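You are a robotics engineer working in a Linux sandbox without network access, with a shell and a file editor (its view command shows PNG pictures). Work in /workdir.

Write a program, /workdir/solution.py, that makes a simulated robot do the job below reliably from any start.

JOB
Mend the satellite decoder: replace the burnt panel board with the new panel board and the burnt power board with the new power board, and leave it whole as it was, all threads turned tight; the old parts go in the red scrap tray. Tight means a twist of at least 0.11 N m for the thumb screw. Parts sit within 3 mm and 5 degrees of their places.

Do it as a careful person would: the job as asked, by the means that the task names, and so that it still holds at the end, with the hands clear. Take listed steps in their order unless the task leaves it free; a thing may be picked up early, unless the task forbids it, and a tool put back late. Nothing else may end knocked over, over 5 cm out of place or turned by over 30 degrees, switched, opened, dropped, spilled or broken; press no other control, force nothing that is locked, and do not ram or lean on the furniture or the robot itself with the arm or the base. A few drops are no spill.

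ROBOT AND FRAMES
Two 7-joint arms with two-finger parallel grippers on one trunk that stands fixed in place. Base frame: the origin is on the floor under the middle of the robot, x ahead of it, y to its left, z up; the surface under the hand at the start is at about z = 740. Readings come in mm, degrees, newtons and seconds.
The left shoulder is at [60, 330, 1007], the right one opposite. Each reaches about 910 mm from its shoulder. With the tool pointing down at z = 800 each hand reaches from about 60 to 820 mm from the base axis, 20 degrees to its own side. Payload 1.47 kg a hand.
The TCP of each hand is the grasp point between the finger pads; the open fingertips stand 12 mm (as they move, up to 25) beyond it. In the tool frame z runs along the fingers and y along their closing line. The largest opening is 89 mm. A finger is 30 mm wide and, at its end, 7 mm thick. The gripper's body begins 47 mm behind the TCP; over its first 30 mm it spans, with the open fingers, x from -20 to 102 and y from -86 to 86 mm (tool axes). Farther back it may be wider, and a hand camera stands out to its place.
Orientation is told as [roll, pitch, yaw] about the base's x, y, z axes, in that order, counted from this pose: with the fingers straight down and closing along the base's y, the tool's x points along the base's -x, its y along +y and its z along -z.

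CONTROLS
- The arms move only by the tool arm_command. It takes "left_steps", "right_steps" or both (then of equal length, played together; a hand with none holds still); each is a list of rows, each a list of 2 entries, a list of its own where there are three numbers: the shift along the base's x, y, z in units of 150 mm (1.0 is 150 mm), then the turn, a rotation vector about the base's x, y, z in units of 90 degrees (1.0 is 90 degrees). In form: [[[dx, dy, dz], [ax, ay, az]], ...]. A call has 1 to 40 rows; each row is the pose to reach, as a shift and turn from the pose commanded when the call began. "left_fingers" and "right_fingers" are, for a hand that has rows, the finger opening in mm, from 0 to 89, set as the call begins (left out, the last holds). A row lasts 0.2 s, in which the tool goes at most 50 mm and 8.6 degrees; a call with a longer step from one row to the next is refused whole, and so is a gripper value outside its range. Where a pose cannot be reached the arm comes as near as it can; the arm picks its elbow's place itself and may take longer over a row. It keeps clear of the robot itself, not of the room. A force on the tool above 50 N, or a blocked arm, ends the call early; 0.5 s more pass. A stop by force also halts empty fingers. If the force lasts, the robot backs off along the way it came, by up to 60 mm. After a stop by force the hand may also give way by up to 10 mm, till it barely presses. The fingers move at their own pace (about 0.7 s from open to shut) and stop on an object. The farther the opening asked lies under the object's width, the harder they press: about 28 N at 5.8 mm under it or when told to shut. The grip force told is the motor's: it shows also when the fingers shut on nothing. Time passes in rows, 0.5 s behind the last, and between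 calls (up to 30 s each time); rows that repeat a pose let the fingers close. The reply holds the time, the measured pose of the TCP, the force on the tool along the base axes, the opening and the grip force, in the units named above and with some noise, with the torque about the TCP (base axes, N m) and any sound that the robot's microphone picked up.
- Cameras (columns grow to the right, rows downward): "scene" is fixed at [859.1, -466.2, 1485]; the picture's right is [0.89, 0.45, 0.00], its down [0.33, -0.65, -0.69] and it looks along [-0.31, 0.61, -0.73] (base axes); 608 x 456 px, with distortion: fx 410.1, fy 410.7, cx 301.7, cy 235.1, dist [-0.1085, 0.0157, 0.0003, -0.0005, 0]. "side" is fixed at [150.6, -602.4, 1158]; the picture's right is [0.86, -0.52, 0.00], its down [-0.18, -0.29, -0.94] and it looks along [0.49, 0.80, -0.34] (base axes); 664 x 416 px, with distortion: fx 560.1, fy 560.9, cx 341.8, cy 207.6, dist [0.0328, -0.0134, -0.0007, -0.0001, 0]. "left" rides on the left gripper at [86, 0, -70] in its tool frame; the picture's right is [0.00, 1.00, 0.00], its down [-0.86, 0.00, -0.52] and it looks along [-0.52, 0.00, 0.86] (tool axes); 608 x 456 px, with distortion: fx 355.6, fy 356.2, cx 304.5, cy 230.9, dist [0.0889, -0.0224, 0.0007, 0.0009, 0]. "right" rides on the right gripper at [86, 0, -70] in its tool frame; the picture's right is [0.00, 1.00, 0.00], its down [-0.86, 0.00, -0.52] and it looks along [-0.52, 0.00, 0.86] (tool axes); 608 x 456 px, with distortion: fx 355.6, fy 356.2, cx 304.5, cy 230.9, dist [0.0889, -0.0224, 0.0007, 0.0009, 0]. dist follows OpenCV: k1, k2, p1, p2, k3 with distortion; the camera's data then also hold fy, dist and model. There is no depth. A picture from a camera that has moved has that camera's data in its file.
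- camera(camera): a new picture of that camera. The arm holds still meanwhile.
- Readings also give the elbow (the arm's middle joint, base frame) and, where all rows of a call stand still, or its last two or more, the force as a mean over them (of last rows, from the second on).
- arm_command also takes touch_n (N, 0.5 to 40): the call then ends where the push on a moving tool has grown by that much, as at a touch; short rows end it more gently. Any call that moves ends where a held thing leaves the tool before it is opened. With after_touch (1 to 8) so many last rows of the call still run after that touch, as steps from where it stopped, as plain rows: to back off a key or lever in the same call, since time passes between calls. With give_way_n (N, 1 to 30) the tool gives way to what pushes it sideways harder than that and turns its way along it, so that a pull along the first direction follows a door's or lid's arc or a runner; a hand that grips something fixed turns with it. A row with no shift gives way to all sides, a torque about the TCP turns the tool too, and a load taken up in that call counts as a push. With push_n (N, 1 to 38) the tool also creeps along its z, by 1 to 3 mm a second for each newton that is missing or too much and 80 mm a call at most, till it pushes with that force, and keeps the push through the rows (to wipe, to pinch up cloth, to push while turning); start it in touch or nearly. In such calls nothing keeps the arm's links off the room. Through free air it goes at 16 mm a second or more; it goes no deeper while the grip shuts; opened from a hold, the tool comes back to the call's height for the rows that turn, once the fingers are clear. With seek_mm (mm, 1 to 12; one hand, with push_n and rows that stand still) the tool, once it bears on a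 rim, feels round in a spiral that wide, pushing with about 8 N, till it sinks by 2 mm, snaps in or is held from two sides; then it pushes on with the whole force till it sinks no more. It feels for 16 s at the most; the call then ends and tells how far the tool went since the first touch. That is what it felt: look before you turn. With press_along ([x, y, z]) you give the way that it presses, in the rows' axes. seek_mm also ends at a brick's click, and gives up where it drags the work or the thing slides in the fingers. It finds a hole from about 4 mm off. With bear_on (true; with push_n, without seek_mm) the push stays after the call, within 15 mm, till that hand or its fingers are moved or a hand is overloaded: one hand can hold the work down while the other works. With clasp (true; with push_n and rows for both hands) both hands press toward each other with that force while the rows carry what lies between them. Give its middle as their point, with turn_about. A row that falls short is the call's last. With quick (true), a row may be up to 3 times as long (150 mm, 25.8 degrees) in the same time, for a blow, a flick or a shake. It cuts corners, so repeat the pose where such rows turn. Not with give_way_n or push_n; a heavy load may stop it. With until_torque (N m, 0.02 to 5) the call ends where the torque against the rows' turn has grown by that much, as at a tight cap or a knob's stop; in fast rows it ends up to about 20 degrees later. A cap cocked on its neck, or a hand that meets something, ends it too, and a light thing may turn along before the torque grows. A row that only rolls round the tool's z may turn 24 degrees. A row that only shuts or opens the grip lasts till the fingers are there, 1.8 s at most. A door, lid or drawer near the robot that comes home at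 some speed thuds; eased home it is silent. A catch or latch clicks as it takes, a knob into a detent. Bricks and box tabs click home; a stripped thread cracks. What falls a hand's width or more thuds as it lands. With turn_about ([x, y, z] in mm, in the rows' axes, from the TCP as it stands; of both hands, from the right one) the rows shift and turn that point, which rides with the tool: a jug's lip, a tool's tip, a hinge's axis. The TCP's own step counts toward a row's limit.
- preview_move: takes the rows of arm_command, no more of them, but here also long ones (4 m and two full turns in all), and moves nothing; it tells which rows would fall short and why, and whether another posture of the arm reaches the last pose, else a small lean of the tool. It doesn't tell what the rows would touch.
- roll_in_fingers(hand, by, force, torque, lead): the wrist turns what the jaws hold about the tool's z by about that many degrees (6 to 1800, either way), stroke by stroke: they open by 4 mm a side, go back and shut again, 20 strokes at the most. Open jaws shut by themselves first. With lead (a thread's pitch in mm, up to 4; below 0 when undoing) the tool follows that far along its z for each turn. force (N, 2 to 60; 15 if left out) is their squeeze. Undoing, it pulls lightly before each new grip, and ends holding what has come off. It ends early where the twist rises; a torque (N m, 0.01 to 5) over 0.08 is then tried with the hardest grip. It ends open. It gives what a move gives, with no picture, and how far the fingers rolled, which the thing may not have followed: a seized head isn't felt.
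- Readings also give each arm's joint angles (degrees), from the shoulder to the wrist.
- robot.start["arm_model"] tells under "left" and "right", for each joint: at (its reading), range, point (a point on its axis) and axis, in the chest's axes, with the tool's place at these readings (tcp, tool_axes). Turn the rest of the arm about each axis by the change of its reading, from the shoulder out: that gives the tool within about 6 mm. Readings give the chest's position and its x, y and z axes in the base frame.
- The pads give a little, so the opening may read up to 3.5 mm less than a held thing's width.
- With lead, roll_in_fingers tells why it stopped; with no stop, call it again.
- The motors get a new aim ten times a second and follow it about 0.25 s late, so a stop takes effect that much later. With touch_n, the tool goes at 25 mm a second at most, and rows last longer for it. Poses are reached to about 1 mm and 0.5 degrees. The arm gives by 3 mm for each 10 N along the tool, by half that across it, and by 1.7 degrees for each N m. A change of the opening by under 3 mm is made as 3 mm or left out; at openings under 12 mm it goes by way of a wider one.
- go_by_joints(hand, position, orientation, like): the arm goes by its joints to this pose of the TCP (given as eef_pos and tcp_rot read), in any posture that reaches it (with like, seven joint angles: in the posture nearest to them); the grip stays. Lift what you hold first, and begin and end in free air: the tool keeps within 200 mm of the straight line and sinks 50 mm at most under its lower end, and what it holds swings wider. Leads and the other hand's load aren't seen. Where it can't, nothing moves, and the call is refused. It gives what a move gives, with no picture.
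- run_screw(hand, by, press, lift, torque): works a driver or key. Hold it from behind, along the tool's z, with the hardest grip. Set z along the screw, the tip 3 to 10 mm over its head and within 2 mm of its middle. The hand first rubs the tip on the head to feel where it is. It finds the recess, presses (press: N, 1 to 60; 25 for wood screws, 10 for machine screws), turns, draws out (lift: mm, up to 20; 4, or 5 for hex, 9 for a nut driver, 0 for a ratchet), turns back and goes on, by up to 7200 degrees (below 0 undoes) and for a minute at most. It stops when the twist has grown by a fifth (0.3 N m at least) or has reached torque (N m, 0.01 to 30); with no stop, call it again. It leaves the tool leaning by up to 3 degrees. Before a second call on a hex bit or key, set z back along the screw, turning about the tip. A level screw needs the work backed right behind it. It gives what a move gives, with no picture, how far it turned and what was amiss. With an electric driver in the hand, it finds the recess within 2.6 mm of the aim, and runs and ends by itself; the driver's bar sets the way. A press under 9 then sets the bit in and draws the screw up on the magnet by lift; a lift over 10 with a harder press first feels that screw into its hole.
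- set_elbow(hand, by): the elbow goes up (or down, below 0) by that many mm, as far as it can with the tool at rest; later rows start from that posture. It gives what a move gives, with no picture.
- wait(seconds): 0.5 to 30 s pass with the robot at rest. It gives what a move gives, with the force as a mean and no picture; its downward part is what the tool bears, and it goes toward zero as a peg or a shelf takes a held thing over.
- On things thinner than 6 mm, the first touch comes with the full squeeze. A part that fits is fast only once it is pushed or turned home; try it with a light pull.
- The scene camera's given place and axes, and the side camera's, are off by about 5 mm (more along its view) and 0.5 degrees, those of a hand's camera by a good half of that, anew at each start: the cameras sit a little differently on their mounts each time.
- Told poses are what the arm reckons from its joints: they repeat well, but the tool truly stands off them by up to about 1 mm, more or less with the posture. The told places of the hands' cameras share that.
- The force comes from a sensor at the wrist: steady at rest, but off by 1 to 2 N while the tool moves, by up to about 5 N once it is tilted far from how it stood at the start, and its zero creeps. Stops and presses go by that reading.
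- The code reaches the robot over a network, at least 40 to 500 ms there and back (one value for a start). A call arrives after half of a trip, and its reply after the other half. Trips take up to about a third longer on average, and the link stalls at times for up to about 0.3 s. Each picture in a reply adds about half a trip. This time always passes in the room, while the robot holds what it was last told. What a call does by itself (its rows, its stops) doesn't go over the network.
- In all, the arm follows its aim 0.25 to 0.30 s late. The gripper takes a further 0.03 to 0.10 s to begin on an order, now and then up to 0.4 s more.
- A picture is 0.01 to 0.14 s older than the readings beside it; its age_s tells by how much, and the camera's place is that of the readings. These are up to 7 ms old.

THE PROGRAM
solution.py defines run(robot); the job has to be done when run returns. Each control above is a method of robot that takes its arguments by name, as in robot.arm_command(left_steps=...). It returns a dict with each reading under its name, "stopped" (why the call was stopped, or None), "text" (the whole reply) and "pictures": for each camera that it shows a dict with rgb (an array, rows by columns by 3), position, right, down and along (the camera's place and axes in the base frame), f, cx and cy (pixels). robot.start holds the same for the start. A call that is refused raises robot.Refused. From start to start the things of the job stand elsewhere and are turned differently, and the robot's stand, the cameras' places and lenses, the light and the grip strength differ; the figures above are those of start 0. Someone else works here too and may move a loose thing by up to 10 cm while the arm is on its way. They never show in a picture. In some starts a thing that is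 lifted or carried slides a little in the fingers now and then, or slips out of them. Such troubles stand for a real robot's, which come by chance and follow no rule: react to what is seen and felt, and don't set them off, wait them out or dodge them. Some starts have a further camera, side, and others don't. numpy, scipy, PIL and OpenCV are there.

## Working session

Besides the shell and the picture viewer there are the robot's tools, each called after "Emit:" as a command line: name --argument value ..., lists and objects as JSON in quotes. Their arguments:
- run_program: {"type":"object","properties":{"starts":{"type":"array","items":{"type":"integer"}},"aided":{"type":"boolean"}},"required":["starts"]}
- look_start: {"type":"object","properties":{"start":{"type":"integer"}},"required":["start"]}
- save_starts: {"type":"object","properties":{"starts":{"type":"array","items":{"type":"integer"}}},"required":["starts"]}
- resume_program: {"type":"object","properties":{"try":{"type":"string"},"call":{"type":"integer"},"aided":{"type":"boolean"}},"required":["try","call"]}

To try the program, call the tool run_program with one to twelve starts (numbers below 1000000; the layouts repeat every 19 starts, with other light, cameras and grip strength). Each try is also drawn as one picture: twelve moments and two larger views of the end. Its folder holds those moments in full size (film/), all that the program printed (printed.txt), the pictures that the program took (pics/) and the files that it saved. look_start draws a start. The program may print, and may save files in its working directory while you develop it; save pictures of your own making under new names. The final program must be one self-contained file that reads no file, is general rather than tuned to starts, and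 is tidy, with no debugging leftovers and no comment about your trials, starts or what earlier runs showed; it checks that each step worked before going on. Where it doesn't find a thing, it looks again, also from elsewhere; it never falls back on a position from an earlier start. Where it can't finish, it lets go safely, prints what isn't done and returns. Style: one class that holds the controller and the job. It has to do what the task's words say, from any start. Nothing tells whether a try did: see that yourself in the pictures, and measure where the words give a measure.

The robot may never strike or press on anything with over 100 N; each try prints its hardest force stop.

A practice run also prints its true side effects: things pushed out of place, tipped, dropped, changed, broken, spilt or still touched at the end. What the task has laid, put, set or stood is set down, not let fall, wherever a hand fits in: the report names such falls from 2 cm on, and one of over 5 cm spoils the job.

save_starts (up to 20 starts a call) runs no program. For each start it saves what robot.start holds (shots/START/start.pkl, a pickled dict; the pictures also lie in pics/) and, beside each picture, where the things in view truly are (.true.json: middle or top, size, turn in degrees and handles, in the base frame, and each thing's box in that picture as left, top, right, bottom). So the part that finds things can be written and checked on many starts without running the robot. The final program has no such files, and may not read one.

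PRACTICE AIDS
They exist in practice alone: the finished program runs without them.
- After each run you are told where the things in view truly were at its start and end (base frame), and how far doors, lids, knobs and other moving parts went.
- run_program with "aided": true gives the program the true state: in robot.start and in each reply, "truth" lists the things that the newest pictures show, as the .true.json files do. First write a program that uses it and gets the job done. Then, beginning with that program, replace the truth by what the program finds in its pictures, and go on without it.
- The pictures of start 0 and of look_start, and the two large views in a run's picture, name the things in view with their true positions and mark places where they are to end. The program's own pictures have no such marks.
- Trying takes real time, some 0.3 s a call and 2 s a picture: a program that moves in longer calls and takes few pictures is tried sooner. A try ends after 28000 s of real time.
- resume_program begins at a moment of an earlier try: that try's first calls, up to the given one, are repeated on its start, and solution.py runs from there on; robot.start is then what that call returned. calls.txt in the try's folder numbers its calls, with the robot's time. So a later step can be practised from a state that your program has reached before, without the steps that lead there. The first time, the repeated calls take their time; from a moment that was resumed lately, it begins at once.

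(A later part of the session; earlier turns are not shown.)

```bash
cd /workdir && sed -n 400,810p src/d_job.py
```

```text
    def tip_back(self, hand):
        """Push such a board upright with the shut fingers, then pull its top edge back under their tips."""
        tool = min((self.case.pose @ shift(-22, 15, 24.3) @ turn(z=yaw) @ DOWN for yaw in (90, -90)),
                   key=lambda pose: self.strain(hand, pose))
        path = [shift(*self.case.pose[:3, 1:3] @ place) @ tool for place in (
            (-48, 130), (-48, 50), (-48, 9), (-63, 9), (-60, 9), (-60, 40), (-67, 40), (-67, 30))]
        self.travel(hand, path[0])
        self.move(hand, path[1], 0, pace=15)
        for pose in path[2:]:
            self.feel(hand, pose, 7, pace=2.5)
        self.move(hand, shift(*self.case.pose[:3, 1:3] @ (13, -1.5)) @ self.tool(hand), pace=2)

    def take_out(self, hand):
        """Draw the held part out of the decoder."""
        item = self.held[hand]
        self.move(hand, shift(z=12) @ self.tool(hand), pace=3)
        self.check_hold(hand)
        self.set_inside(item, False)

    def skimming(self, item, pose, margin):
        """The pose at the height at which a carried thing just clears what lies about there."""
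        near = area(item.shape, pose, margin)
        tops = [corners_of(other, other.pose)[:, 2].max() - TABLE + 9 for other in self.others(item)
                if (near & area(other.shape, other.pose)).any()]
        return floating(item, pose, max([CLEAR, *tops]))

    def carry(self, hand, pose):
        """Bring what a hand holds over this pose, no higher than it has to go."""
        item, arm, start = self.held[hand], self.arms[hand], self.tool(hand)
        pace = max(length((pose - item.pose)[:3, 3]) / 20, 8)
        path = [self.skimming(item, step @ item.in_hand, pace + 10) @ inverse(item.in_hand)
                for step in (start, *poses_between(start, pose @ inverse(item.in_hand), pace))]
        path[0] = at_least(start[2, 3], path[0])
        path = [at_least(max(other[2, 3] - 25 * abs(n - m) for m, other in enumerate(path)), step)
                for n, step in enumerate(path)]
        angles = posture(arm, path[-1])
        require(angles is not None, f"the {hand} arm cannot bring the {item.name} to its goal")
        if path[0][2, 3] > start[2, 3] + 1:
            self.move(hand, path[0], pace=15)
        if abs(twist(arm, self.angles(hand), angles)) < 155:
            self.follow(hand, path[1:])
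            self.check_hold(hand)
        if not close(self.tool(hand), path[-1], 8, 3):
            self.travel(hand, at_least(HOVER + 20, path[-1]))
            self.move(hand, path[-1])
        self.check_hold(hand)

    def carry_along(self, hand):
        """Take the held part along its route into the decoder or out of it."""
        for place in self.held[hand].route:
            self.carry(hand, self.case.pose @ shift(*place))

    def set_down(self, hand, pose, leeway=5):
        item = self.held[hand]
        goal = pose @ inverse(item.in_hand)
        if self.tool(hand)[2, 3] > goal[2, 3] + 45:
            self.move(hand, shift(z=35) @ goal)
        height = self.lower(hand, goal, max(self.load(hand), 0) + 2.5, beyond=8, pace=4)
        self.check_hold(hand)
        require(height < leeway, f"the {item.name} has come down on something")
        self.let_go(hand)

    def slide_cover(self, hand, places):
        """Move the held cover along the decoder; if the table is bare, too low for a fall to throw its screws out."""
        behind = floating(self.cover, self.case.pose @ shift(y=BEHIND), 0)
        lowest = 0 if close(behind, self.cover_spot(), 10, 3) else self.skimming(self.cover, behind, 8)[2, 3]
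        edge = inverse(self.case.pose) @ self.tool(hand) @ self.cover.in_hand @ shift(y=-70)
        places, path = [(edge[0, 3], edge[1, 3] + 70, yaw_of(edge)), *places], []
        for start, goal in zip(places, places[1:]):
            path += [start, start, *np.linspace(start, goal, int(abs(goal[1] - start[1]) / 12) + 2)]
        self.follow(hand, [at_least(lowest, self.case.pose @ sliding(*place)) @ inverse(self.cover.in_hand)
                           for place in path])
        self.check_hold(hand)

    def carry_cover(self, hand, pose):
        """Slide the held cover off the decoder, as far as it is still on it, and bring it over a pose."""
        place = inverse(self.case.pose) @ self.cover.pose
        if close(place, sliding(0, np.clip(place[1, 3], 0, BEHIND), 0), 18, 8) and abs(place[2, 0]) < 0.05:
            self.slide_cover(hand, [(0, BEHIND, 0)])
        if not close(self.cover.pose, pose, 15, 6):
            self.carry(hand, pose)

    def free_spot(self, hand, item, wanted, margin=45, reach=150, room=None):
        """The pose near the wanted one at which a thing, and any room that it needs, has the table to itself."""
        taken = ndimage.binary_opening(self.clutter & ~area(DECODER, self.home, 15) & ~area(DECODER, self.case.pose, 15))
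        for other in self.others(item):
            taken |= area(other.shape, other.pose)
        away = length(CELLS - wanted[:2, 3], axis=2)
        under, around, beside = (mean_under(taken, body, axes_of(wanted), outer=rim)
                                 for body, rim in ((item.shape, 3), (item.shape, margin), (room or item.shape, 10)))
        awkward = np.maximum(np.abs(length(CELLS - self.arms[hand].points[0, :2], axis=2) - 535) - 165, 0)
        cost = away + 1e5 * under + 4000 * around + 130 * (beside > 0.001) + 5 * awkward
        cell = np.unravel_index(np.where(away < reach, cost, np.inf).argmin(), away.shape)
        return floating(item, wanted if away[cell] < CELL else shift(*CELLS[cell] - wanted[:2, 3]) @ wanted, 0)

    def lay_aside(self, hand):
        """Put the held thing down on a free part of the table, so that it can be taken up afresh."""
        item, tool = self.held[hand], self.tool(hand)
        near = tool[:2, 3] if item is self.case else (440, 260 * SIDE[hand])
        goals = [shift(*near, TABLE + 70) @ turn(z=yaw_of(tool @ DOWN) + yaw) @ item.grip.lean @ DOWN
                 for yaw in ([0] if item is self.case else range(0, 360, 30))]
        spot = self.free_spot(hand, item, min(goals, key=lambda goal: self.strain(hand, goal)) @ item.in_hand)
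        self.carry(hand, spot)
        self.set_down(hand, spot, leeway=np.inf)

    def snap_in(self, hand):
        """Push the held plug home; returns whether it is fast, by its snap or else by a light pull."""
        self.lower(hand, self.tool(hand), 26, beyond=22, pace=1)
        snapped, home = "snap" in self.reading["text"], self.tool(hand)
        if not snapped:
            self.move(hand, shift(z=6) @ home, pace=2)
        return (snapped or self.load(hand) > 2) and self.lower(hand, home, max(self.load(hand), 0) + 4) < 3

    def line_up(self, hand):
        """Bring the held part over its place in the decoder, and the other hand's camera to where it sees that."""
        item, watcher = self.held[hand], OTHER[hand]
        if item is self.cover:
            self.carry_cover(hand, self.case.pose @ shift(y=BEHIND))
            self.look(watcher, apply(self.case.pose, (-100, 60, 30)), 350, [-70, -80], [22])
            for places in SLIDE_ON:
                self.measure_held(hand)
                self.slide_cover(hand, places)
        else:
            self.carry_along(hand)
            self.carry(hand, self.case.pose @ item.seat)
            self.look(watcher, apply(self.case.pose @ item.seat, (0, 0, 20)), 350,
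                      [180 + SIDE[watcher] * yaw for yaw in (45, 60)], [33])
            self.measure_held(hand)

    def seat(self, hand):
        """Put the held part into its place in the decoder, while the other hand watches."""
        item = self.held[hand]
        self.line_up(hand)
        for aside in ((0, 0), (0, 0), (0.8, 0.8), (-0.8, 0.8), (0.8, -0.8), (-0.8, -0.8)):
            self.move(hand, self.case.pose @ shift(z=item.entry + 7) @ item.seat @ inverse(item.in_hand), pace=15)
            self.measure_held(hand)
            goal = self.case.pose @ shift(*aside) @ item.seat @ inverse(item.in_hand)
            if item is self.cover:  # a screw that comes down beside its thread topples out of the cover
                height = self.lower(hand, self.true_up(hand, goal), 3.5, pace=0.5)
            else:
                height = self.lower(hand, goal, 3.5)
            self.check_hold(hand)
            if (height < item.entry + 2 and self.snap_in(hand)) if item is self.plug else height < 2.7:
                break
            self.move(hand, shift(z=item.entry + 12 - height) @ self.tool(hand), pace=8)
        else:
            raise RuntimeError(f"the {item.name} does not go in")
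        self.let_go(hand)
        self.measure(hand, item, model(item.shape, self.case.pose @ item.seat, SETTLED))
        require(self.in_place(item), f"the {item.name} does not sit right")
        self.set_inside(item, True)

    def hand_over(self, giver):
        """Pick up the new panel board and pass it to the other hand, which takes it by its top."""
        item, taker = self.new_panel, OTHER[giver]
        flat, face = abs(item.pose[2, 1]) > 0.9 and item.pose[2, 3] < TABLE + 13, 0 if item.pose[2, 1] > 0 else 180
        poses = [floating(item, on_table(420, 170, yaw) @ turn(x=45) @ turn(z=face), 62) for yaw in range(-60, 61, 15)]
        self.pick(giver, item, poses)
        edges = item.grip
        top = next((grip for grip in item.grips[:6] if ((inverse(edges.pose) @ grip.pose)[0, ::3] < (0, -43)).all()), None)
        require(flat and top, f"the {item.name} has to be laid down and gripped anew")
        self.carry(giver, min(poses, key=lambda pose: self.strain(giver, pose @ edges.pose) + self.strain(
            taker, pose @ top.pose, self.case.pose @ item.seat @ top.pose)))
        self.set_fingers(taker, 24)
        self.travel(taker, item.pose @ top.pose @ shift(z=-90))
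        views = [self.view(taker), self.view(giver)]
        views[1].slack = OTHER_ARM
        thing = model(item.shape, item.pose, np.add(PINCHED, 1), self.tool(giver))
        fit(views, [thing, *[model(gripper(self.opening(hand)), self.tool(hand)) for hand in HANDS]], REACHES[2:])
        require(thing.score > SEEN, f"the {item.name} has shifted in the fingers")
        item.pose = thing.pose
        self.move(taker, item.pose @ top.pose @ shift(z=-20), pace=20)
        require(self.feel(taker, item.pose @ top.pose, 5) < 3, f"the fingers have run into the {item.name}")
        self.set_fingers(taker, top.shut)
        require(abs(self.opening(taker) - top.width) < 1.6, f"the {taker} hand has missed the {item.name}'s edge")
        self.held[taker], item.grip, item.in_hand = self.held.pop(giver), top, inverse(top.pose)
        self.set_fingers(giver, edges.opening)
        self.move(giver, self.tool(giver) @ shift(z=-80))
        self.park(giver)
        self.check_hold(taker)

    # ------------------------------------------------------------ the thumb screws

    def reach_screw(self, hand, screw, way):
        """Put the open fingers round a screw's head, with the wrist wound up for a stroke."""
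        self.park(OTHER[hand])
        self.find(hand, self.case)
        grip = (*screw, SCREW_TOP + 14)
        wound = turn(z=bearing_of(self.arms[hand], apply(self.case.pose, grip)) + 180 - way * STROKE / 2) @ DOWN
        self.travel(hand, shift(*apply(self.case.pose, grip) + (0, 0, 130)) @ wound)
        self.confirm(hand, self.case)
        goal = shift(*apply(self.case.pose, grip)) @ wound
        self.move(hand, shift(z=24) @ goal, 28, pace=30)
        require(self.feel(hand, goal, 4) < 3, "something is in the way of the fingers at the screw")

    def stroke(self, hand, way, fingers, **options):
        """Set the fingers, then turn along the thread: 1 undoes, -1 does up."""
        shares = way * np.clip(np.arange(-3, 15) / 14, 0, 1)
        stopped = self.command(hand, [((0, 0, k * PITCH * STROKE / 360), (0, 0, k * STROKE)) for k in shares],
                               fingers, **options)
        require(options or not stopped, stopped)
        require(fingers or abs(self.opening(hand) - 16) < 3, "the screw's head is not between the fingers")
        return stopped

    def unscrew(self, hand, screw):
        """Undo a screw and leave it standing in the cover's hole."""
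        self.reach_screw(hand, screw, 1)
        if not self.strokes_left[screw]:  # one that has dropped back into its thread needs a turn inward first
            self.stroke(hand, 1, 28)
            self.stroke(hand, -1, 0)
            self.strokes_left[screw] = 2
        while self.strokes_left[screw]:
            self.stroke(hand, 1, 0)
            self.strokes_left[screw] -= 1
            if self.strokes_left[screw]:
                self.stroke(hand, -1, 28)
        self.set_fingers(hand, 28)

    def roll(self, hand, by, torque):
        """Do up a screw with the hardest grip; returns whether the twist has risen to this torque."""
        self.reading = self.robot.roll_in_fingers(hand=hand, by=by, torque=torque, lead=PITCH)
        return "rose to the torque" in self.reading["text"]

    def tighten(self, screw, hand="right"):
        self.reach_screw(hand, screw, -1)
        for _ in range(9):
            if self.stroke(hand, -1, 0, until_torque=0.08):
                break
            self.stroke(hand, 1, 28)
        require(any(self.roll(hand, 720, TIGHT) for _ in range(3)), "the screw has not come tight")
        self.roll(hand, 60, FIRM)

    # ------------------------------------------------------------ the steps

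    def look_round(self):
        views = self.survey()
        for item in (self.case, self.tray, self.new_panel, self.new_power):
            item.pose = next(iter(self.candidates(views, item)), None)
        require(self.case.pose is not None, "no decoder is to be seen")

    def move_decoder(self, wanted, *leeway):
        hand = min(HANDS, key=lambda hand: self.easiest_grip(hand, self.case, [wanted])[0])
        self.calibrate(hand)
        self.find(hand, self.case)
        if self.home is None:
            self.home = self.case.pose
        goal = self.free_spot(hand, self.case, wanted, *leeway)
        self.pick(hand, self.case, [goal])
        self.carry(hand, goal)
        self.set_down(hand, goal)
        self.find(hand, self.case)
        require(close(self.case.pose, goal, 8, 5), "the decoder does not stand where it was put")

    def fetch_decoder(self):
        self.move_decoder(BENCH, 45, 150, shape(*DECODER.boxes, *repainted(COVER, "any", (0, BEHIND, 0))))

    def return_decoder(self):
        self.survey()
        self.move_decoder(self.home, 0, 40)

    def cover_spot(self):
        return self.free_spot("right", self.cover, self.case.pose @ shift(y=BEHIND), 5, 400)

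    def take_cover_off(self, hand="right"):
        self.park(OTHER[hand])
        self.find(hand, self.cover)
        if self.cover.inside:
            for screw in SCREWS:
                self.unscrew(hand, screw)
        self.pick(hand, self.cover, [self.cover_spot()])
        if self.cover.inside:
            start = self.tool(hand)
            self.move(hand, shift(z=8) @ start, pace=3)
            if self.load(hand) > 3.8:
                self.lower(hand, start, 8)
                raise RuntimeError("a screw still holds the cover")
            self.set_inside(self.cover, False)
        self.carry_cover(hand, self.cover_spot())
        self.set_down(hand, self.cover_spot(), leeway=8)
        self.case.view = None

    def pull_plug(self, hand="right"):
        helper = OTHER[hand]
        self.find(hand, self.case)
        self.find(hand, self.plug)
        spot = self.free_spot(hand, self.plug, on_table(490, -240, -90))
        self.pick_upright(hand, self.plug, spot)
        if self.plug.inside:
            press = self.case.pose @ shift(-57, 17, 37.6) @ turn(z=90) @ turn(x=-35) @ DOWN @ shift(z=-24)
            press = min((press, press @ turn(z=180)), key=lambda pose: self.strain(helper, pose))
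            self.travel(helper, press @ shift(z=-100))
            self.move(helper, shift(z=12) @ press, 0, pace=20)
            require(abs(self.lower(helper, press, 5)) < 6, "the decoder is not under the hand that holds it down")
            self.move(helper, shift(z=-6) @ self.tool(helper), pace=2)
            self.take_out(hand)
            self.move(helper, shift(z=30) @ self.tool(helper) @ shift(z=-80))
            self.park(helper)
        self.carry(hand, spot)
        self.set_down(hand, spot)

    def bare_floor(self, view):
        """The cells of the tray's floor on which nothing lies."""
        return area(TRAY_FLOOR, self.tray.pose) & (plan([view], "red", 4) >= 0)

    def scrap(self, item, hand="right"):
        self.park(OTHER[hand])
        self.find(hand, self.tray)
        if item is self.old_power and item.inside and len(self.misses) > 1:  # it may have been pushed off its pins
            self.set_inside(item, False)
        self.find(hand, item)
        pose = self.where(item)
        if (np.abs(middle_of(item, inverse(self.tray.pose) @ pose)) < (85, 55, 25)).all():
            return
        bare = self.bare_floor(self.tray.view)
        lying = turn(z=-yaw_of(pose)) @ shift(*-middle_of(item, pose)) @ pose
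        places = [floating(item, self.tray.pose @ shift(x, y) @ turn(z=yaw) @ lying, 4)
                  for x, y, yaw in product((-50, -20, 20, 50), (-30, 0, 30), range(0, 360, 90))]
        places = [place for place in places
                  if (np.abs(corners_of(item, inverse(self.tray.pose) @ place))[:, :2] < (88, 58)).all()]
        self.pick(hand, item, places)
        if item.inside:
            self.take_out(hand)
            self.carry_along(hand)
        place = min(places, key=lambda place: -400 * bare[area(item.shape, place, 4)].mean()
                    + self.strain(hand, shift(z=5) @ self.skimming(item, place, 30) @ inverse(item.in_hand)))
        self.carry(hand, place)
        view, around = self.view(hand), area(item.shape, place, 40) & bare
        floor = np.insert(CELLS[around], 2, TABLE + 4, 1)
        hidden = cast(view.eye[:3, 3], floor, [model(item.shape, item.pose)])[1] < 1
        require(np.mean(self.bare_floor(view)[around] | hidden) > 0.7, "the tray is not where it was")
        self.set_down(hand, place, leeway=20)
        self.tray.view = None
        self.find(hand, self.tray)
        require(self.bare_floor(self.tray.view).sum() < bare.sum() - 60, f"the {item.name} is not in the tray")

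    def put_in(self, item, hand):
        self.park(OTHER[hand])
        self.find(hand, item)
        if item.inside:
            return
        if not self.at_decoder(item, item.pose):
            if item is self.cover:
                self.case.view = None  # the cover will hide the decoder, so this hand measures it beforehand
            self.find(hand, self.case)
        if item is self.new_panel:
            self.hand_over(hand)
            self.seat(OTHER[hand])
        else:
            self.pick_upright(hand, item, self.case.pose @ item.seat)
            self.seat(hand)

    def clear_hands(self):
        """Put down what the hands hold, draw them back, and take no thing's place for granted any more."""
        for hand in sorted(HANDS, key=lambda hand: hand in self.held):
            item = self.held.get(hand)
            if item is None:
                self.set_fingers(hand, min(self.opening(hand) + 14, 89))
                if self.tool(hand)[2, 3] < HOVER - 5:
                    self.move(hand, self.tool(hand) @ shift(z=-60))
            elif item.inside or not self.has_hold(hand):
                self.let_go(hand)
            elif item is self.cover:
                self.carry_cover(hand, self.cover_spot())
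                self.set_down(hand, self.cover_spot(), leeway=np.inf)
            else:
                self.lay_aside(hand)
            self.park(hand)
        for item in self.parts:
            item.view = None

    def steps(self):
        return [("find the decoder", self.look_round),
                ("bring the decoder within reach of both hands", self.fetch_decoder),
                *[(f"set up the {hand} camera", self.calibrate, hand) for hand in HANDS],
                ("take the cover off", self.take_cover_off),
                ("pull the link plug", self.pull_plug),
                ("put the burnt panel board in the tray", self.scrap, self.old_panel),
                ("fit the new panel board", self.put_in, self.new_panel, "left"),
                ("put the link plug back", self.put_in, self.plug, "right"),
                ("put the burnt power board in the tray", self.scrap, self.old_power),
                ("fit the new power board", self.put_in, self.new_power, "left"),
                ("put the cover back", self.put_in, self.cover, "right"),
                *[(f"tighten thumb screw {number}", self.tighten, screw) for number, screw in enumerate(SCREWS, 1)],
                ("put the decoder back where it stood", self.return_decoder),
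                ("draw the hands clear", self.clear_hands)]

    def attempt(self, name, action, *arguments):
        try:
            action(*arguments)
            return True
        except (RuntimeError, ValueError, self.robot.Refused) as trouble:
            print(f"Trying to {name}: {trouble}")
            return False

    def mend(self):
        steps = self.steps()
        for done, step in enumerate(steps):
            for _ in range(12):
                if self.attempt(*step):
                    break
                self.attempt("draw the hands clear", self.clear_hands)
            else:
                print("Not done:", "; ".join(name for name, *_ in steps[done:]))
                return
        print("The decoder is mended.")


def run(robot):
    Mender(robot).mend()
```

```bash
cd /workdir && cat build.py && cat dev/wrap.py && cat dev/x8.py && python build.py dev && nproc
```

```text
"""build.py final | dev [troubles=N] [last=K] [resume=RUN:CALL]"""
import sys,glob,base64,pickle,zlib
src=''.join(open(f).read() for f in sorted(glob.glob('/workdir/src/*.py')))
if sys.argv[1]=='dev':
    o=dict(a.split('=') for a in sys.argv[2:]); st=None; first=0
    if 'resume' in o:
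        r,first=o['resume'].split(':'); s=pickle.loads(zlib.decompress(open(f'/workdir/runs/{r}/state_{first}.pkl','rb').read()))
        for p in s['parts']: p.view=None
        s['reading']={k:v for k,v in s['reading'].items() if k not in('pictures','truth')}
        st=base64.b64encode(zlib.compress(pickle.dumps(s))).decode()
    src+=f"\nTROUBLES, LAST, FIRST = {o.get('troubles',99)}, {o.get('last')}, {first}\nSTATE = {st!r}\nSEED = {o.get('seed',0)}\nDROPS = { {k.split(':')[0]:int(k.split(':')[1]) for k in o.get('drop','').split(',') if k} }\n"+open('/workdir/dev/wrap.py').read()
    if 'extra' in o: src+=open(o['extra']).read()
import dis,builtins
code=compile(src,'solution.py','exec'); G={}; import os; cwd=os.getcwd(); os.chdir('/tmp'); exec(code,G); os.chdir(cwd)
def walk(c):
    for i in dis.get_instructions(c):
        if i.opname=='LOAD_GLOBAL' and i.argval not in G and not hasattr(builtins,i.argval) and i.argval not in('SPY','RNG'): raise SystemExit(f'UNDEFINED {i.argval} in {c.co_name}')
    for k in c.co_consts:
        if hasattr(k,'co_code'): walk(k)
walk(code); import re
for n in set(re.findall(r'self\.(\w+)\(',src)):
    if not hasattr(G['Mender'],n): raise SystemExit('UNDEFINED self.'+n)
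pass; open('/workdir/solution.py','w').write(src)


# ======================= development wrapper =======================
import pickle, time, sys, base64, zlib, traceback
np.set_printoptions(precision=1, suppress=True, linewidth=200)
LOG = open("log.txt", "w")
def log(*a): print(*a, file=LOG, flush=True)
def desc(P): return f"{P[:3,3]} yaw {yaw_of(P):.1f} tilt {turn_of(turn(z=-yaw_of(P))@P)[:2]}"
def stack():
    f = sys._getframe(2); n = []
    while f and f.f_code.co_name != 'attempt':
        if f.f_code.co_name not in ('command', 'follow'): n.append(f.f_code.co_name)
        f = f.f_back
    return '>'.join(n[::-1][-3:])
class Spy:
    def __init__(s, r): s.r = r; s.start = r.start; s.Refused = r.Refused; s.n = FIRST; s.truth = {}
    mender = None; busy = False
    def drop(s, a):
        h = 'left' if 'left_steps' in a else 'right'; rows = a[h + '_steps']; item = s.mender.held.get(h); f = sys._getframe(); names = []
        while f: names.append(f.f_code.co_name); f = f.f_back
        if s.busy or item is None or len(rows) < 7 or 'clear_hands' in names or not {'carry', 'slide_cover'} & set(names): return False
        key = next((k for k in DROPS if k.replace('_', ' ') in item.name and DROPS[k] > 0), None)
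        if key is None or RNG.random() > (0.15 if 'hand_over' in names else 0.45 if key == "cover" else 0.7 if key == "link_plug" else 0.45): return False
        DROPS[key] -= 1; k = int(RNG.integers(1, len(rows))); s.busy = True
        if 'seat' in names and key != 'cover': k = max(k, int(RNG.integers(1, len(rows))))
        s.arm_command(**{h + '_steps': rows[:k]}); z = [[[0, 0, 0], [0, 0, 0]]]
        s.arm_command(**{h + '_steps': z * 3, h + '_fingers': item.grip.width + 10})
        s.arm_command(**{h + '_steps': [[[0, 0, 0.2], [0, 0, 0]]] * 2})
        s.dropped = s.arm_command(**{h + '_steps': z, h + '_fingers': item.grip.shut}); s.busy = False
        log('DROP', s.n, item.name, k, len(rows)); return True
    def __getattr__(s, name):
        def call(**a):
            if name == 'arm_command' and s.drop(a): return s.dropped
            try: o = getattr(s.r, name)(**a)
            except s.Refused as e: s.n += 1; log(s.n, stack(), 'REFUSED', e); raise
            s.n += 1
            if name == 'camera': log(s.n, 'pic', a['camera'])
            else:
                h = a.get('hand') or ('left' if 'left_steps' in a else 'right')
                extra = [l for l in o['text'].split('\n') if not l.startswith(('left_', 'right_', 'chest', 'clock', 'left joints', 'right joints', 'stopped', 'stops so'))]
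                st = (o['stopped'] or '').replace('the force on the tool changed by as much as was asked', 'TOUCH')
                log(s.n, f"t{o['clock']:.0f}", stack(), h[0], *o[h+'_eef_pos'], '|', *np.round(o[h+'_tcp_rot']).astype(int), 'F', *o[h+'_wrist_force'], 'Tz', o[h+'_wrist_torque'][2], 'w', o[h+'_grip_width'], round(o[h+'_grasp_force']), 'q', round(o[h+'_joint angles'][2]), round(o[h+'_joint angles'][6]), 'TOUCH' if 'TOUCH' in st else st[:200], *extra)
            t = o.get('truth') or []
            seen = {}
            for x in (t['things'] if isinstance(t, dict) else t):
                if x.get('centre'): seen.setdefault(x['name'], []).append((*x['centre'], x.get('yaw'), x.get('tilt')))
            for k, v in seen.items():
                if not set(v) <= s.truth.get(k, set()): log('      T', k, v); s.truth[k] = set(v)
            return o
        return call
def keep(kind, views, things):
    vs = [SimpleNamespace(**{**vars(v), 'image': np.clip(v.image, 0, 255).astype(np.uint8), 'open': v.open > .5}) for v in views]
    open(f'f_{SPY.n:03d}.pkl', 'wb').write(zlib.compress(pickle.dumps((kind, vs, things)), 1))
_fit, _recognise = fit, recognise
def fit(views, things, *a):
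    before = [t.pose.copy() for t in things]; eyes = [v.eye.copy() for v in views]
    m = _fit(views, things, *a); who = sys._getframe(1).f_code.co_name
    if 'recognise' not in who:
        for t, b in zip(things, before):
            t.before = b
            if t.slack is not FIXED: d = inverse(b) @ t.pose; log('   fit', who, f'{t.score:.2f}', desc(t.pose), 'moved', d[:3, 3], turn_of(d))
        for v, e in zip(views, eyes): v.before = e
        if who == 'calibrate': log('   mount', m[:3, 3], turn_of(m) * 10)
        if who == 'measure': log('   rel', desc(inverse(things[1].pose) @ things[0].pose))
        keep(who, views, things)
    return m
_fallen, _plug = recognise_fallen, recognise_plug
def recognise_plug(*a): return recognise(*a, f=_plug)
def recognise_fallen(*a): return recognise(*a, f=_fallen)
def recognise(views, item, poses, *a, f=_recognise):
    t0 = time.process_time(); t = f(views, item, poses, *a); view = views[0]; t.starts = poses; t.scenery = a[0]
    log('   recognise', item.name, len(views), f'{time.process_time()-t0:.0f}s', t and (f'{t.score:.2f} {speckle(view, item, t.pose):.2f} ' + desc(t.pose)))
    keep(item.name, views, [t] if t else []); return t
class Stop(Exception): pass
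class Dev(Mender):
    first = troubles = 0
    def steps(s): return super().steps()[s.first:LAST]
    def attempt(s, name, *a):
        names = [x[0] for x in Mender.steps(s)]
        if name in names[:-1]:
            st = {k: v for k, v in vars(s).items() if k != 'robot'}; st['first'] = names.index(name); st['troubles'] = 0
            open(f'state_{SPY.n}.pkl', 'wb').write(zlib.compress(pickle.dumps(st), 1))
        log('=====', name, SPY.n)
        def action(*b):
            try: a[0](*b)
            except Exception as e: log('!!!!!', SPY.n, repr(e)); raise
        try: action(*a[1:]); ok = True
        except (RuntimeError, ValueError, s.robot.Refused): ok = False
        s.troubles += not ok
        if s.troubles > TROUBLES: raise Stop
        return ok
def run(robot):
    global SPY
    SPY = Spy(robot)
    if STATE:
        m = Dev.__new__(Dev); vars(m).update(pickle.loads(zlib.decompress(base64.b64decode(STATE)))); m.robot = SPY
        fresh = Mender.__new__(Mender); arm_of_ = globals()['arm_of']; globals()['arm_of'] = lambda *a: None; Mender.__init__(fresh, SPY)
        for k, v in vars(fresh).items(): vars(m).setdefault(k, v)
        for old, new in zip(m.parts, fresh.parts):
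            for k, v in vars(new).items():
                if k not in vars(old) or k not in ("pose", "view", "inside", "grip", "in_hand") and not (k == 'shape' and old is m.case): setattr(old, k, v)
    else: m = Dev(SPY)
    SPY.mender = m; globals()['RNG'] = np.random.default_rng(int(abs(sum(robot.start['right_joint angles']) * 10 + sum(robot.start['left_eef_pos']) * 70)) + SEED)
    try: m.mend()
    except Stop: print('stopped')
    except Exception: log(traceback.format_exc()); print(traceback.format_exc()[-120:])
    print('clock', m.reading['clock'], 'calls', SPY.n)
def lose(s):
    k=int(RNG.integers(2)); screw=SCREWS[k]; s.lost=k; h='right'
    s.unscrew(h,screw); s.set_fingers(h,0); s.move(h,shift(z=25)@s.tool(h),pace=8)
    on=RNG.random()<0.35
    if on: p=apply(s.case.pose,(screw[0]*RNG.uniform(.7,.9),RNG.uniform(20,55),47+40))
    else: p=apply(s.case.pose,(screw[0]*RNG.uniform(1.3,2.2),RNG.uniform(0,130),55)) if RNG.random()<.6 else apply(s.case.pose,(screw[0]*RNG.uniform(.5,1.2),RNG.uniform(105,180),55))
    s.rise(h); t=shift(*p)@turn(z=RNG.uniform(0,360))@turn(y=25)@DOWN
    s.travel(h,at_least(HOVER,t)); s.feel(h,t,5,pace=10); s.set_fingers(h,40); s.robot.wait(seconds=3); s.rise(h); s.robot.wait(seconds=10)
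def pics(s):
    V=[s.view('right') for yaws in ((-30,0,30),(150,180,210)) if s.look('right',middle_of(s.case,s.case.pose),330,yaws)]
    keep('lost',V+s.survey(),[model(s.case.shape,s.case.pose)])
def _steps(s):
    S=Mender.steps(s)
    if s.first: return [('tighten thumb screw 1',lambda: s.tighten(SCREWS[s.lost]))]
    return S[:4]+[('lose',lambda: lose(s))]+([('tighten thumb screw 1',lambda: pics(s))] if LAST else [('tighten thumb screw 1',lambda: s.tighten(SCREWS[s.lost]))])
Dev.steps=_steps
2
```

Emit:
run_program --starts '[132,133,134,135,136,137,138,139,140,141,142,143]' --aided true

```text
start 132: the program ran to its end; ended at 832 s after 372 calls; force stops 0; side effects: none; picture: runs/064_start132/film.png
truly, at the start (base frame, mm): decoder base middle [581.0, -36.0, 763.0], turned -39.0 degrees; new power board middle [688.0, 138.0, 752.0], turned -179.0 degrees; new panel board middle [500.0, 295.0, 744.0], turned 134.0 degrees; vented cover middle [581.0, -36.0, 774.0], turned -39.0 degrees; thumb screw middle [541.0, 70.0, 789.0], turned -39.0 degrees; thumb screw middle [693.0, -53.0, 789.0], turned -39.0 degrees; red scrap tray top [750.0, -360.0, 744.0], turned -90.0 degrees
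truly, at the end (base frame, mm): decoder base middle [582.0, -37.0, 763.0], turned -39.0 degrees; new power board middle [550.0, 10.0, 766.0], turned -39.0 degrees; new panel board middle [551.0, -77.0, 765.0], turned -39.0 degrees; vented cover middle [582.0, -35.0, 774.0], turned -39.0 degrees; thumb screw middle [541.0, 69.0, 789.0], turned -35.0 degrees; thumb screw middle [695.0, -53.0, 789.0], turned -33.0 degrees; burnt panel board middle [707.0, -340.0, 748.0], turned -89.0 degrees; burnt power board middle [751.0, -340.0, 756.0], turned -89.0 degrees; red scrap tray top [750.0, -360.0, 744.0], turned -90.0 degrees
The decoder is mended.
clock 832.2 calls 372

start 133: the program ran to its end; ended at 1022 s after 471 calls; force stops 0; side effects: none; picture: runs/064_start133/film.png
truly, at the start (base frame, mm): decoder base middle [670.0, 196.0, 763.0], turned -86.0 degrees; new power board middle [433.0, 212.0, 752.0], turned 124.0 degrees; new panel board middle [549.0, 444.0, 744.0], turned 152.0 degrees; vented cover middle [670.0, 196.0, 774.0], turned -86.0 degrees; thumb screw middle [721.0, 297.0, 789.0], turned -86.0 degrees; thumb screw middle [733.0, 101.0, 789.0], turned -86.0 degrees; red scrap tray top [653.0, -124.0, 744.0], turned -168.0 degrees; scrap tray middle [653.0, -124.0, 754.0], turned -168.0 degrees; decoder leaflet middle [901.0, 85.0, 873.0], turned -83.0 degrees
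truly, at the end (base frame, mm): decoder base middle [429.0, -22.0, 763.0], turned -90.0 degrees; new power board middle [446.0, 33.0, 766.0], turned -90.0 degrees; new panel board middle [378.0, -23.0, 765.0], turned -90.0 degrees; vented cover middle [430.0, -22.0, 773.0], turned -90.0 degrees; thumb screw middle [588.0, 87.0, 751.0], turned -131.0 degrees; thumb screw middle [661.0, -105.0, 752.0], turned -74.0 degrees; burnt panel board middle [643.0, -178.0, 748.0], turned 11.0 degrees; burnt power board middle [604.0, -134.0, 756.0], turned -169.0 degrees; red scrap tray top [653.0, -124.0, 744.0], turned -168.0 degrees
Not done: tighten thumb screw 1; tighten thumb screw 2; put the decoder back where it stood; draw the hands clear
clock 1021.6 calls 471

start 134: the program ran to its end; ended at 877 s after 346 calls; force stops 0; side effects: none; picture: runs/064_start134/film.png
truly, at the start (base frame, mm): decoder base middle [468.0, 36.0, 763.0], turned -84.0 degrees; new power board middle [624.0, 410.0, 752.0], turned -3.0 degrees; new panel board middle [628.0, 250.0, 744.0], turned -86.0 degrees; vented cover middle [468.0, 36.0, 774.0], turned -84.0 degrees; thumb screw middle [514.0, 139.0, 789.0], turned -84.0 degrees; thumb screw middle [535.0, -55.0, 789.0], turned -84.0 degrees; red scrap tray top [650.0, -260.0, 744.0], turned -90.0 degrees; scrap tray middle [650.0, -260.0, 754.0], turned -90.0 degrees
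truly, at the end (base frame, mm): decoder base middle [466.0, 35.0, 763.0], turned -84.0 degrees; new power board middle [477.0, 92.0, 766.0], turned -84.0 degrees; new panel board middle [416.0, 29.0, 765.0], turned -84.0 degrees; vented cover middle [468.0, 36.0, 774.0], turned -84.0 degrees; thumb screw middle [512.0, 139.0, 789.0], turned -82.0 degrees; thumb screw middle [535.0, -56.0, 789.0], turned -81.0 degrees; burnt panel board middle [602.0, -281.0, 748.0], turned -94.0 degrees; burnt power board middle [650.0, -211.0, 756.0], turned 0.0 degrees; red scrap tray top [650.0, -260.0, 744.0], turned -90.0 degrees; scrap tray middle [650.0, -260.0, 754.0], turned -90.0 degrees; control board middle [390.0, -645.0, 756.0], turned -90.0 degrees
The decoder is mended.
clock 876.5 calls 346

start 135: the program ran to its end; ended at 833 s after 362 calls; force stops 0; side effects: none; picture: runs/064_start135/film.png
truly, at the start (base frame, mm): decoder base middle [513.0, 69.0, 763.0], turned -108.0 degrees; new power board middle [703.0, 297.0, 752.0], turned -31.0 degrees; new panel board middle [699.0, 138.0, 744.0], turned -148.0 degrees; vented cover middle [513.0, 68.0, 774.0], turned -108.0 degrees; thumb screw middle [598.0, 144.0, 789.0], turned -108.0 degrees; thumb screw middle [537.0, -42.0, 789.0], turned -108.0 degrees; red scrap tray top [650.0, -260.0, 744.0], turned -90.0 degrees; scrap tray middle [650.0, -260.0, 754.0], turned -90.0 degrees
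truly, at the end (base frame, mm): decoder base middle [514.0, 70.0, 763.0], turned -108.0 degrees; new power board middle [547.0, 116.0, 766.0], turned -109.0 degrees; new panel board middle [465.0, 85.0, 765.0], turned -108.0 degrees; vented cover middle [515.0, 70.0, 774.0], turned -108.0 degrees; thumb screw middle [599.0, 145.0, 789.0], turned -106.0 degrees; thumb screw middle [538.0, -41.0, 789.0], turned -101.0 degrees; burnt panel board middle [602.0, -281.0, 748.0], turned -94.0 degrees; burnt power board middle [650.0, -211.0, 756.0], turned 0.0 degrees; red scrap tray top [650.0, -260.0, 744.0], turned -90.0 degrees; scrap tray middle [650.0, -260.0, 754.0], turned -90.0 degrees; control board middle [390.0, -645.0, 756.0], turned -90.0 degrees
The decoder is mended.
clock 833.4 calls 362

start 136: the program ran to its end; ended at 1078 s after 455 calls; force stops 0; side effects: none; picture: runs/064_start136/film.png
truly, at the start (base frame, mm): decoder base middle [556.0, -96.0, 763.0], turned -20.0 degrees; new power board middle [669.0, 104.0, 752.0], turned -152.0 degrees; new panel board middle [554.0, 94.0, 744.0], turned -135.0 degrees; vented cover middle [557.0, -96.0, 774.0], turned -20.0 degrees; thumb screw middle [484.0, -9.0, 789.0], turned -20.0 degrees; thumb screw middle [668.0, -75.0, 789.0], turned -20.0 degrees; red scrap tray top [700.0, -360.0, 744.0], turned -90.0 degrees
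truly, at the end (base frame, mm): decoder base middle [395.0, -82.0, 763.0], turned -90.0 degrees; new power board middle [412.0, -27.0, 766.0], turned -89.0 degrees; new panel board middle [344.0, -83.0, 765.0], turned -90.0 degrees; vented cover middle [396.0, -82.0, 773.0], turned -90.0 degrees; thumb screw middle [418.0, -26.0, 793.0], turned -116.0 degrees; thumb screw middle [566.0, -183.0, 748.0], turned -81.0 degrees; burnt panel board middle [651.0, -340.0, 748.0], turned -91.0 degrees; burnt power board middle [699.0, -339.0, 756.0], turned -90.0 degrees; red scrap tray top [700.0, -360.0, 744.0], turned -90.0 degrees; scrap tray middle [700.0, -360.0, 754.0], turned -90.0 degrees
Not done: tighten thumb screw 1; tighten thumb screw 2; put the decoder back where it stood; draw the hands clear
clock 1077.4 calls 455

start 137: the program ran to its end; ended at 894 s after 394 calls; force stops 0; side effects: none; picture: runs/064_start137/film.png
truly, at the start (base frame, mm): decoder base middle [546.0, 47.0, 763.0], turned -111.0 degrees; new power board middle [423.0, 366.0, 752.0], turned -24.0 degrees; new panel board middle [647.0, 348.0, 744.0], turned 20.0 degrees; vented cover middle [547.0, 46.0, 774.0], turned -111.0 degrees; thumb screw middle [635.0, 118.0, 789.0], turned -111.0 degrees; thumb screw middle [565.0, -65.0, 789.0], turned -111.0 degrees; red scrap tray top [700.0, -210.0, 744.0], turned -90.0 degrees; scrap tray middle [700.0, -210.0, 754.0], turned -90.0 degrees
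truly, at the end (base frame, mm): decoder base middle [545.0, 46.0, 763.0], turned -111.0 degrees; new power board middle [580.0, 92.0, 766.0], turned -111.0 degrees; new panel board middle [497.0, 65.0, 765.0], turned -111.0 degrees; vented cover middle [546.0, 46.0, 774.0], turned -111.0 degrees; thumb screw middle [633.0, 118.0, 789.0], turned -105.0 degrees; thumb screw middle [564.0, -66.0, 789.0], turned -104.0 degrees; burnt panel board middle [655.0, -190.0, 748.0], turned -89.0 degrees; burnt power board middle [730.0, -190.0, 756.0], turned -90.0 degrees; red scrap tray top [700.0, -210.0, 744.0], turned -90.0 degrees; control board middle [440.0, -595.0, 756.0], turned -90.0 degrees
The decoder is mended.
clock 894.4 calls 394

start 138: the program ran to its end; ended at 868 s after 354 calls; force stops 0; side effects: none; picture: runs/064_start138/film.png
truly, at the start (base frame, mm): decoder base middle [567.0, 71.0, 763.0], turned -141.0 degrees; new power board middle [337.0, 193.0, 752.0], turned -149.0 degrees; new panel board middle [636.0, 350.0, 744.0], turned 27.0 degrees; vented cover middle [568.0, 70.0, 774.0], turned -141.0 degrees; thumb screw middle [680.0, 88.0, 789.0], turned -141.0 degrees; thumb screw middle [528.0, -36.0, 789.0], turned -141.0 degrees; red scrap tray top [650.0, -260.0, 744.0], turned -90.0 degrees; scrap tray middle [650.0, -260.0, 754.0], turned -90.0 degrees; decoder leaflet middle [864.0, 153.0, 873.0], turned -91.0 degrees
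truly, at the end (base frame, mm): decoder base middle [568.0, 72.0, 763.0], turned -141.0 degrees; new panel board middle [536.0, 112.0, 765.0], turned -141.0 degrees; vented cover middle [569.0, 70.0, 774.0], turned -141.0 degrees; thumb screw middle [680.0, 89.0, 789.0], turned -142.0 degrees; thumb screw middle [528.0, -35.0, 789.0], turned -138.0 degrees; burnt panel board middle [602.0, -282.0, 748.0], turned -87.0 degrees; burnt power board middle [650.0, -212.0, 756.0], turned 0.0 degrees; red scrap tray top [650.0, -260.0, 744.0], turned -90.0 degrees; scrap tray middle [650.0, -260.0, 754.0], turned -90.0 degrees; control board middle [390.0, -645.0, 756.0], turned -90.0 degrees
The decoder is mended.
clock 868.4 calls 354

start 139: the program ran to its end; ended at 1097 s after 434 calls; force stops 0; side effects: none; picture: runs/064_start139/film.png
truly, at the start (base frame, mm): decoder base middle [638.0, -5.0, 763.0], turned -77.0 degrees; new power board middle [419.0, 126.0, 752.0], turned 32.0 degrees; new panel board middle [613.0, 257.0, 744.0], turned 57.0 degrees; vented cover middle [638.0, -5.0, 774.0], turned -77.0 degrees; thumb screw middle [671.0, 104.0, 789.0], turned -77.0 degrees; thumb screw middle [716.0, -87.0, 789.0], turned -77.0 degrees; red scrap tray top [650.0, -260.0, 744.0], turned -90.0 degrees; scrap tray middle [650.0, -260.0, 754.0], turned -90.0 degrees
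truly, at the end (base frame, mm): decoder base middle [638.0, -4.0, 763.0], turned -77.0 degrees; new power board middle [642.0, 53.0, 766.0], turned -77.0 degrees; new panel board middle [588.0, -15.0, 765.0], turned -77.0 degrees; vented cover middle [640.0, -4.0, 774.0], turned -77.0 degrees; thumb screw middle [671.0, 105.0, 789.0], turned -78.0 degrees; thumb screw middle [716.0, -86.0, 789.0], turned -69.0 degrees; burnt panel board middle [601.0, -283.0, 748.0], turned -90.0 degrees; burnt power board middle [649.0, -211.0, 756.0], turned 0.0 degrees; red scrap tray top [650.0, -260.0, 744.0], turned -90.0 degrees; scrap tray middle [650.0, -260.0, 754.0], turned -90.0 degrees; control board middle [390.0, -645.0, 756.0], turned -90.0 degrees
The decoder is mended.
clock 1097.2 calls 434

start 140: the program ran to its end; ended at 890 s after 373 calls; force stops 0; side effects: none; picture: runs/064_start140/film.png
truly, at the start (base frame, mm): decoder base middle [576.0, 83.0, 763.0], turned -94.0 degrees; new power board middle [662.0, 350.0, 752.0], turned -29.0 degrees; new panel board middle [313.0, 256.0, 744.0], turned -28.0 degrees; vented cover middle [577.0, 83.0, 774.0], turned -94.0 degrees; thumb screw middle [640.0, 177.0, 789.0], turned -94.0 degrees; thumb screw middle [627.0, -19.0, 789.0], turned -94.0 degrees; red scrap tray top [650.0, -260.0, 744.0], turned -90.0 degrees
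truly, at the end (base frame, mm): decoder base middle [576.0, 84.0, 763.0], turned -94.0 degrees; new power board middle [597.0, 138.0, 766.0], turned -94.0 degrees; new panel board middle [525.0, 88.0, 765.0], turned -94.0 degrees; vented cover middle [578.0, 84.0, 774.0], turned -94.0 degrees; thumb screw middle [640.0, 178.0, 789.0], turned -93.0 degrees; thumb screw middle [627.0, -17.0, 789.0], turned -89.0 degrees; burnt panel board middle [602.0, -281.0, 748.0], turned -90.0 degrees; burnt power board middle [652.0, -211.0, 756.0], turned 0.0 degrees; red scrap tray top [650.0, -260.0, 744.0], turned -90.0 degrees; scrap tray middle [650.0, -260.0, 754.0], turned -90.0 degrees; control board middle [390.0, -645.0, 756.0], turned -90.0 degrees
The decoder is mended.
clock 890.0 calls 373

start 141: the program ran to its end; ended at 915 s after 352 calls; force stops 0; side effects: none; picture: runs/064_start141/film.png
truly, at the start (base frame, mm): decoder base middle [621.0, 140.0, 763.0], turned -124.0 degrees; new power board middle [423.0, 182.0, 752.0], turned 113.0 degrees; new panel board middle [679.0, 433.0, 744.0], turned 68.0 degrees; vented cover middle [622.0, 140.0, 774.0], turned -124.0 degrees; thumb screw middle [724.0, 189.0, 789.0], turned -124.0 degrees; thumb screw middle [615.0, 26.0, 789.0], turned -124.0 degrees; red scrap tray top [650.0, -210.0, 744.0], turned -90.0 degrees; scrap tray middle [650.0, -210.0, 754.0], turned -90.0 degrees; decoder leaflet middle [867.0, 113.0, 873.0], turned -91.0 degrees
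truly, at the end (base frame, mm): decoder base middle [621.0, 139.0, 763.0], turned -123.0 degrees; new power board middle [665.0, 176.0, 766.0], turned -123.0 degrees; new panel board middle [578.0, 168.0, 765.0], turned -123.0 degrees; vented cover middle [622.0, 139.0, 774.0], turned -123.0 degrees; thumb screw middle [723.0, 189.0, 789.0], turned -122.0 degrees; thumb screw middle [615.0, 26.0, 789.0], turned -120.0 degrees; burnt panel board middle [600.0, -191.0, 748.0], turned -91.0 degrees; burnt power board middle [650.0, -263.0, 756.0], turned 0.0 degrees; red scrap tray top [650.0, -210.0, 744.0], turned -90.0 degrees; control board middle [390.0, -595.0, 756.0], turned -90.0 degrees; scrap tray middle [650.0, -210.0, 754.0], turned -90.0 degrees; fence unit panel middle [565.0, -650.0, 766.0], turned -90.0 degrees
The decoder is mended.
clock 915.0 calls 352

start 142: the program ran to its end; ended at 833 s after 345 calls; force stops 0; side effects: none; picture: runs/064_start142/film.png
truly, at the start (base frame, mm): decoder base middle [515.0, -5.0, 763.0], turned -76.0 degrees; new power board middle [507.0, 449.0, 752.0], turned 38.0 degrees; new panel board middle [444.0, 244.0, 745.0], turned -25.0 degrees; vented cover middle [515.0, -5.0, 774.0], turned -76.0 degrees; thumb screw middle [547.0, 103.0, 789.0], turned -76.0 degrees; thumb screw middle [594.0, -87.0, 789.0], turned -76.0 degrees; red scrap tray top [650.0, -310.0, 744.0], turned -90.0 degrees; scrap tray middle [650.0, -310.0, 754.0], turned -90.0 degrees
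truly, at the end (base frame, mm): decoder base middle [515.0, -5.0, 763.0], turned -76.0 degrees; new power board middle [518.0, 52.0, 766.0], turned -76.0 degrees; new panel board middle [465.0, -18.0, 765.0], turned -76.0 degrees; vented cover middle [516.0, -4.0, 774.0], turned -76.0 degrees; thumb screw middle [547.0, 104.0, 789.0], turned -74.0 degrees; thumb screw middle [594.0, -87.0, 789.0], turned -66.0 degrees; burnt panel board middle [603.0, -331.0, 748.0], turned -95.0 degrees; burnt power board middle [651.0, -262.0, 756.0], turned 0.0 degrees; red scrap tray top [650.0, -310.0, 744.0], turned -90.0 degrees; scrap tray middle [650.0, -310.0, 754.0], turned -90.0 degrees
The decoder is mended.
clock 832.7 calls 345

start 143: the program ran to its end; ended at 887 s after 352 calls; force stops 0; side effects: none; picture: runs/064_start143/film.png
truly, at the start (base frame, mm): decoder base middle [604.0, 33.0, 763.0], turned -49.0 degrees; new power board middle [450.0, 481.0, 752.0], turned 42.0 degrees; new panel board middle [419.0, 274.0, 744.0], turned 156.0 degrees; vented cover middle [604.0, 33.0, 774.0], turned -49.0 degrees; thumb screw middle [583.0, 144.0, 789.0], turned -49.0 degrees; thumb screw middle [711.0, -4.0, 789.0], turned -49.0 degrees; red scrap tray top [700.0, -260.0, 744.0], turned -90.0 degrees; scrap tray middle [700.0, -260.0, 754.0], turned -90.0 degrees
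truly, at the end (base frame, mm): decoder base middle [604.0, 33.0, 763.0], turned -49.0 degrees; new power board middle [582.0, 85.0, 766.0], turned -49.0 degrees; new panel board middle [566.0, -1.0, 765.0], turned -49.0 degrees; vented cover middle [605.0, 33.0, 774.0], turned -49.0 degrees; thumb screw middle [584.0, 145.0, 789.0], turned -48.0 degrees; thumb screw middle [712.0, -4.0, 789.0], turned -44.0 degrees; burnt panel board middle [657.0, -241.0, 748.0], turned -93.0 degrees; burnt power board middle [700.0, -281.0, 756.0], turned -90.0 degrees; red scrap tray top [700.0, -260.0, 744.0], turned -90.0 degrees; control board middle [440.0, -645.0, 756.0], turned -90.0 degrees; scrap tray middle [700.0, -260.0, 754.0], turned -90.0 degrees
The decoder is mended.
clock 887.0 calls 352
```

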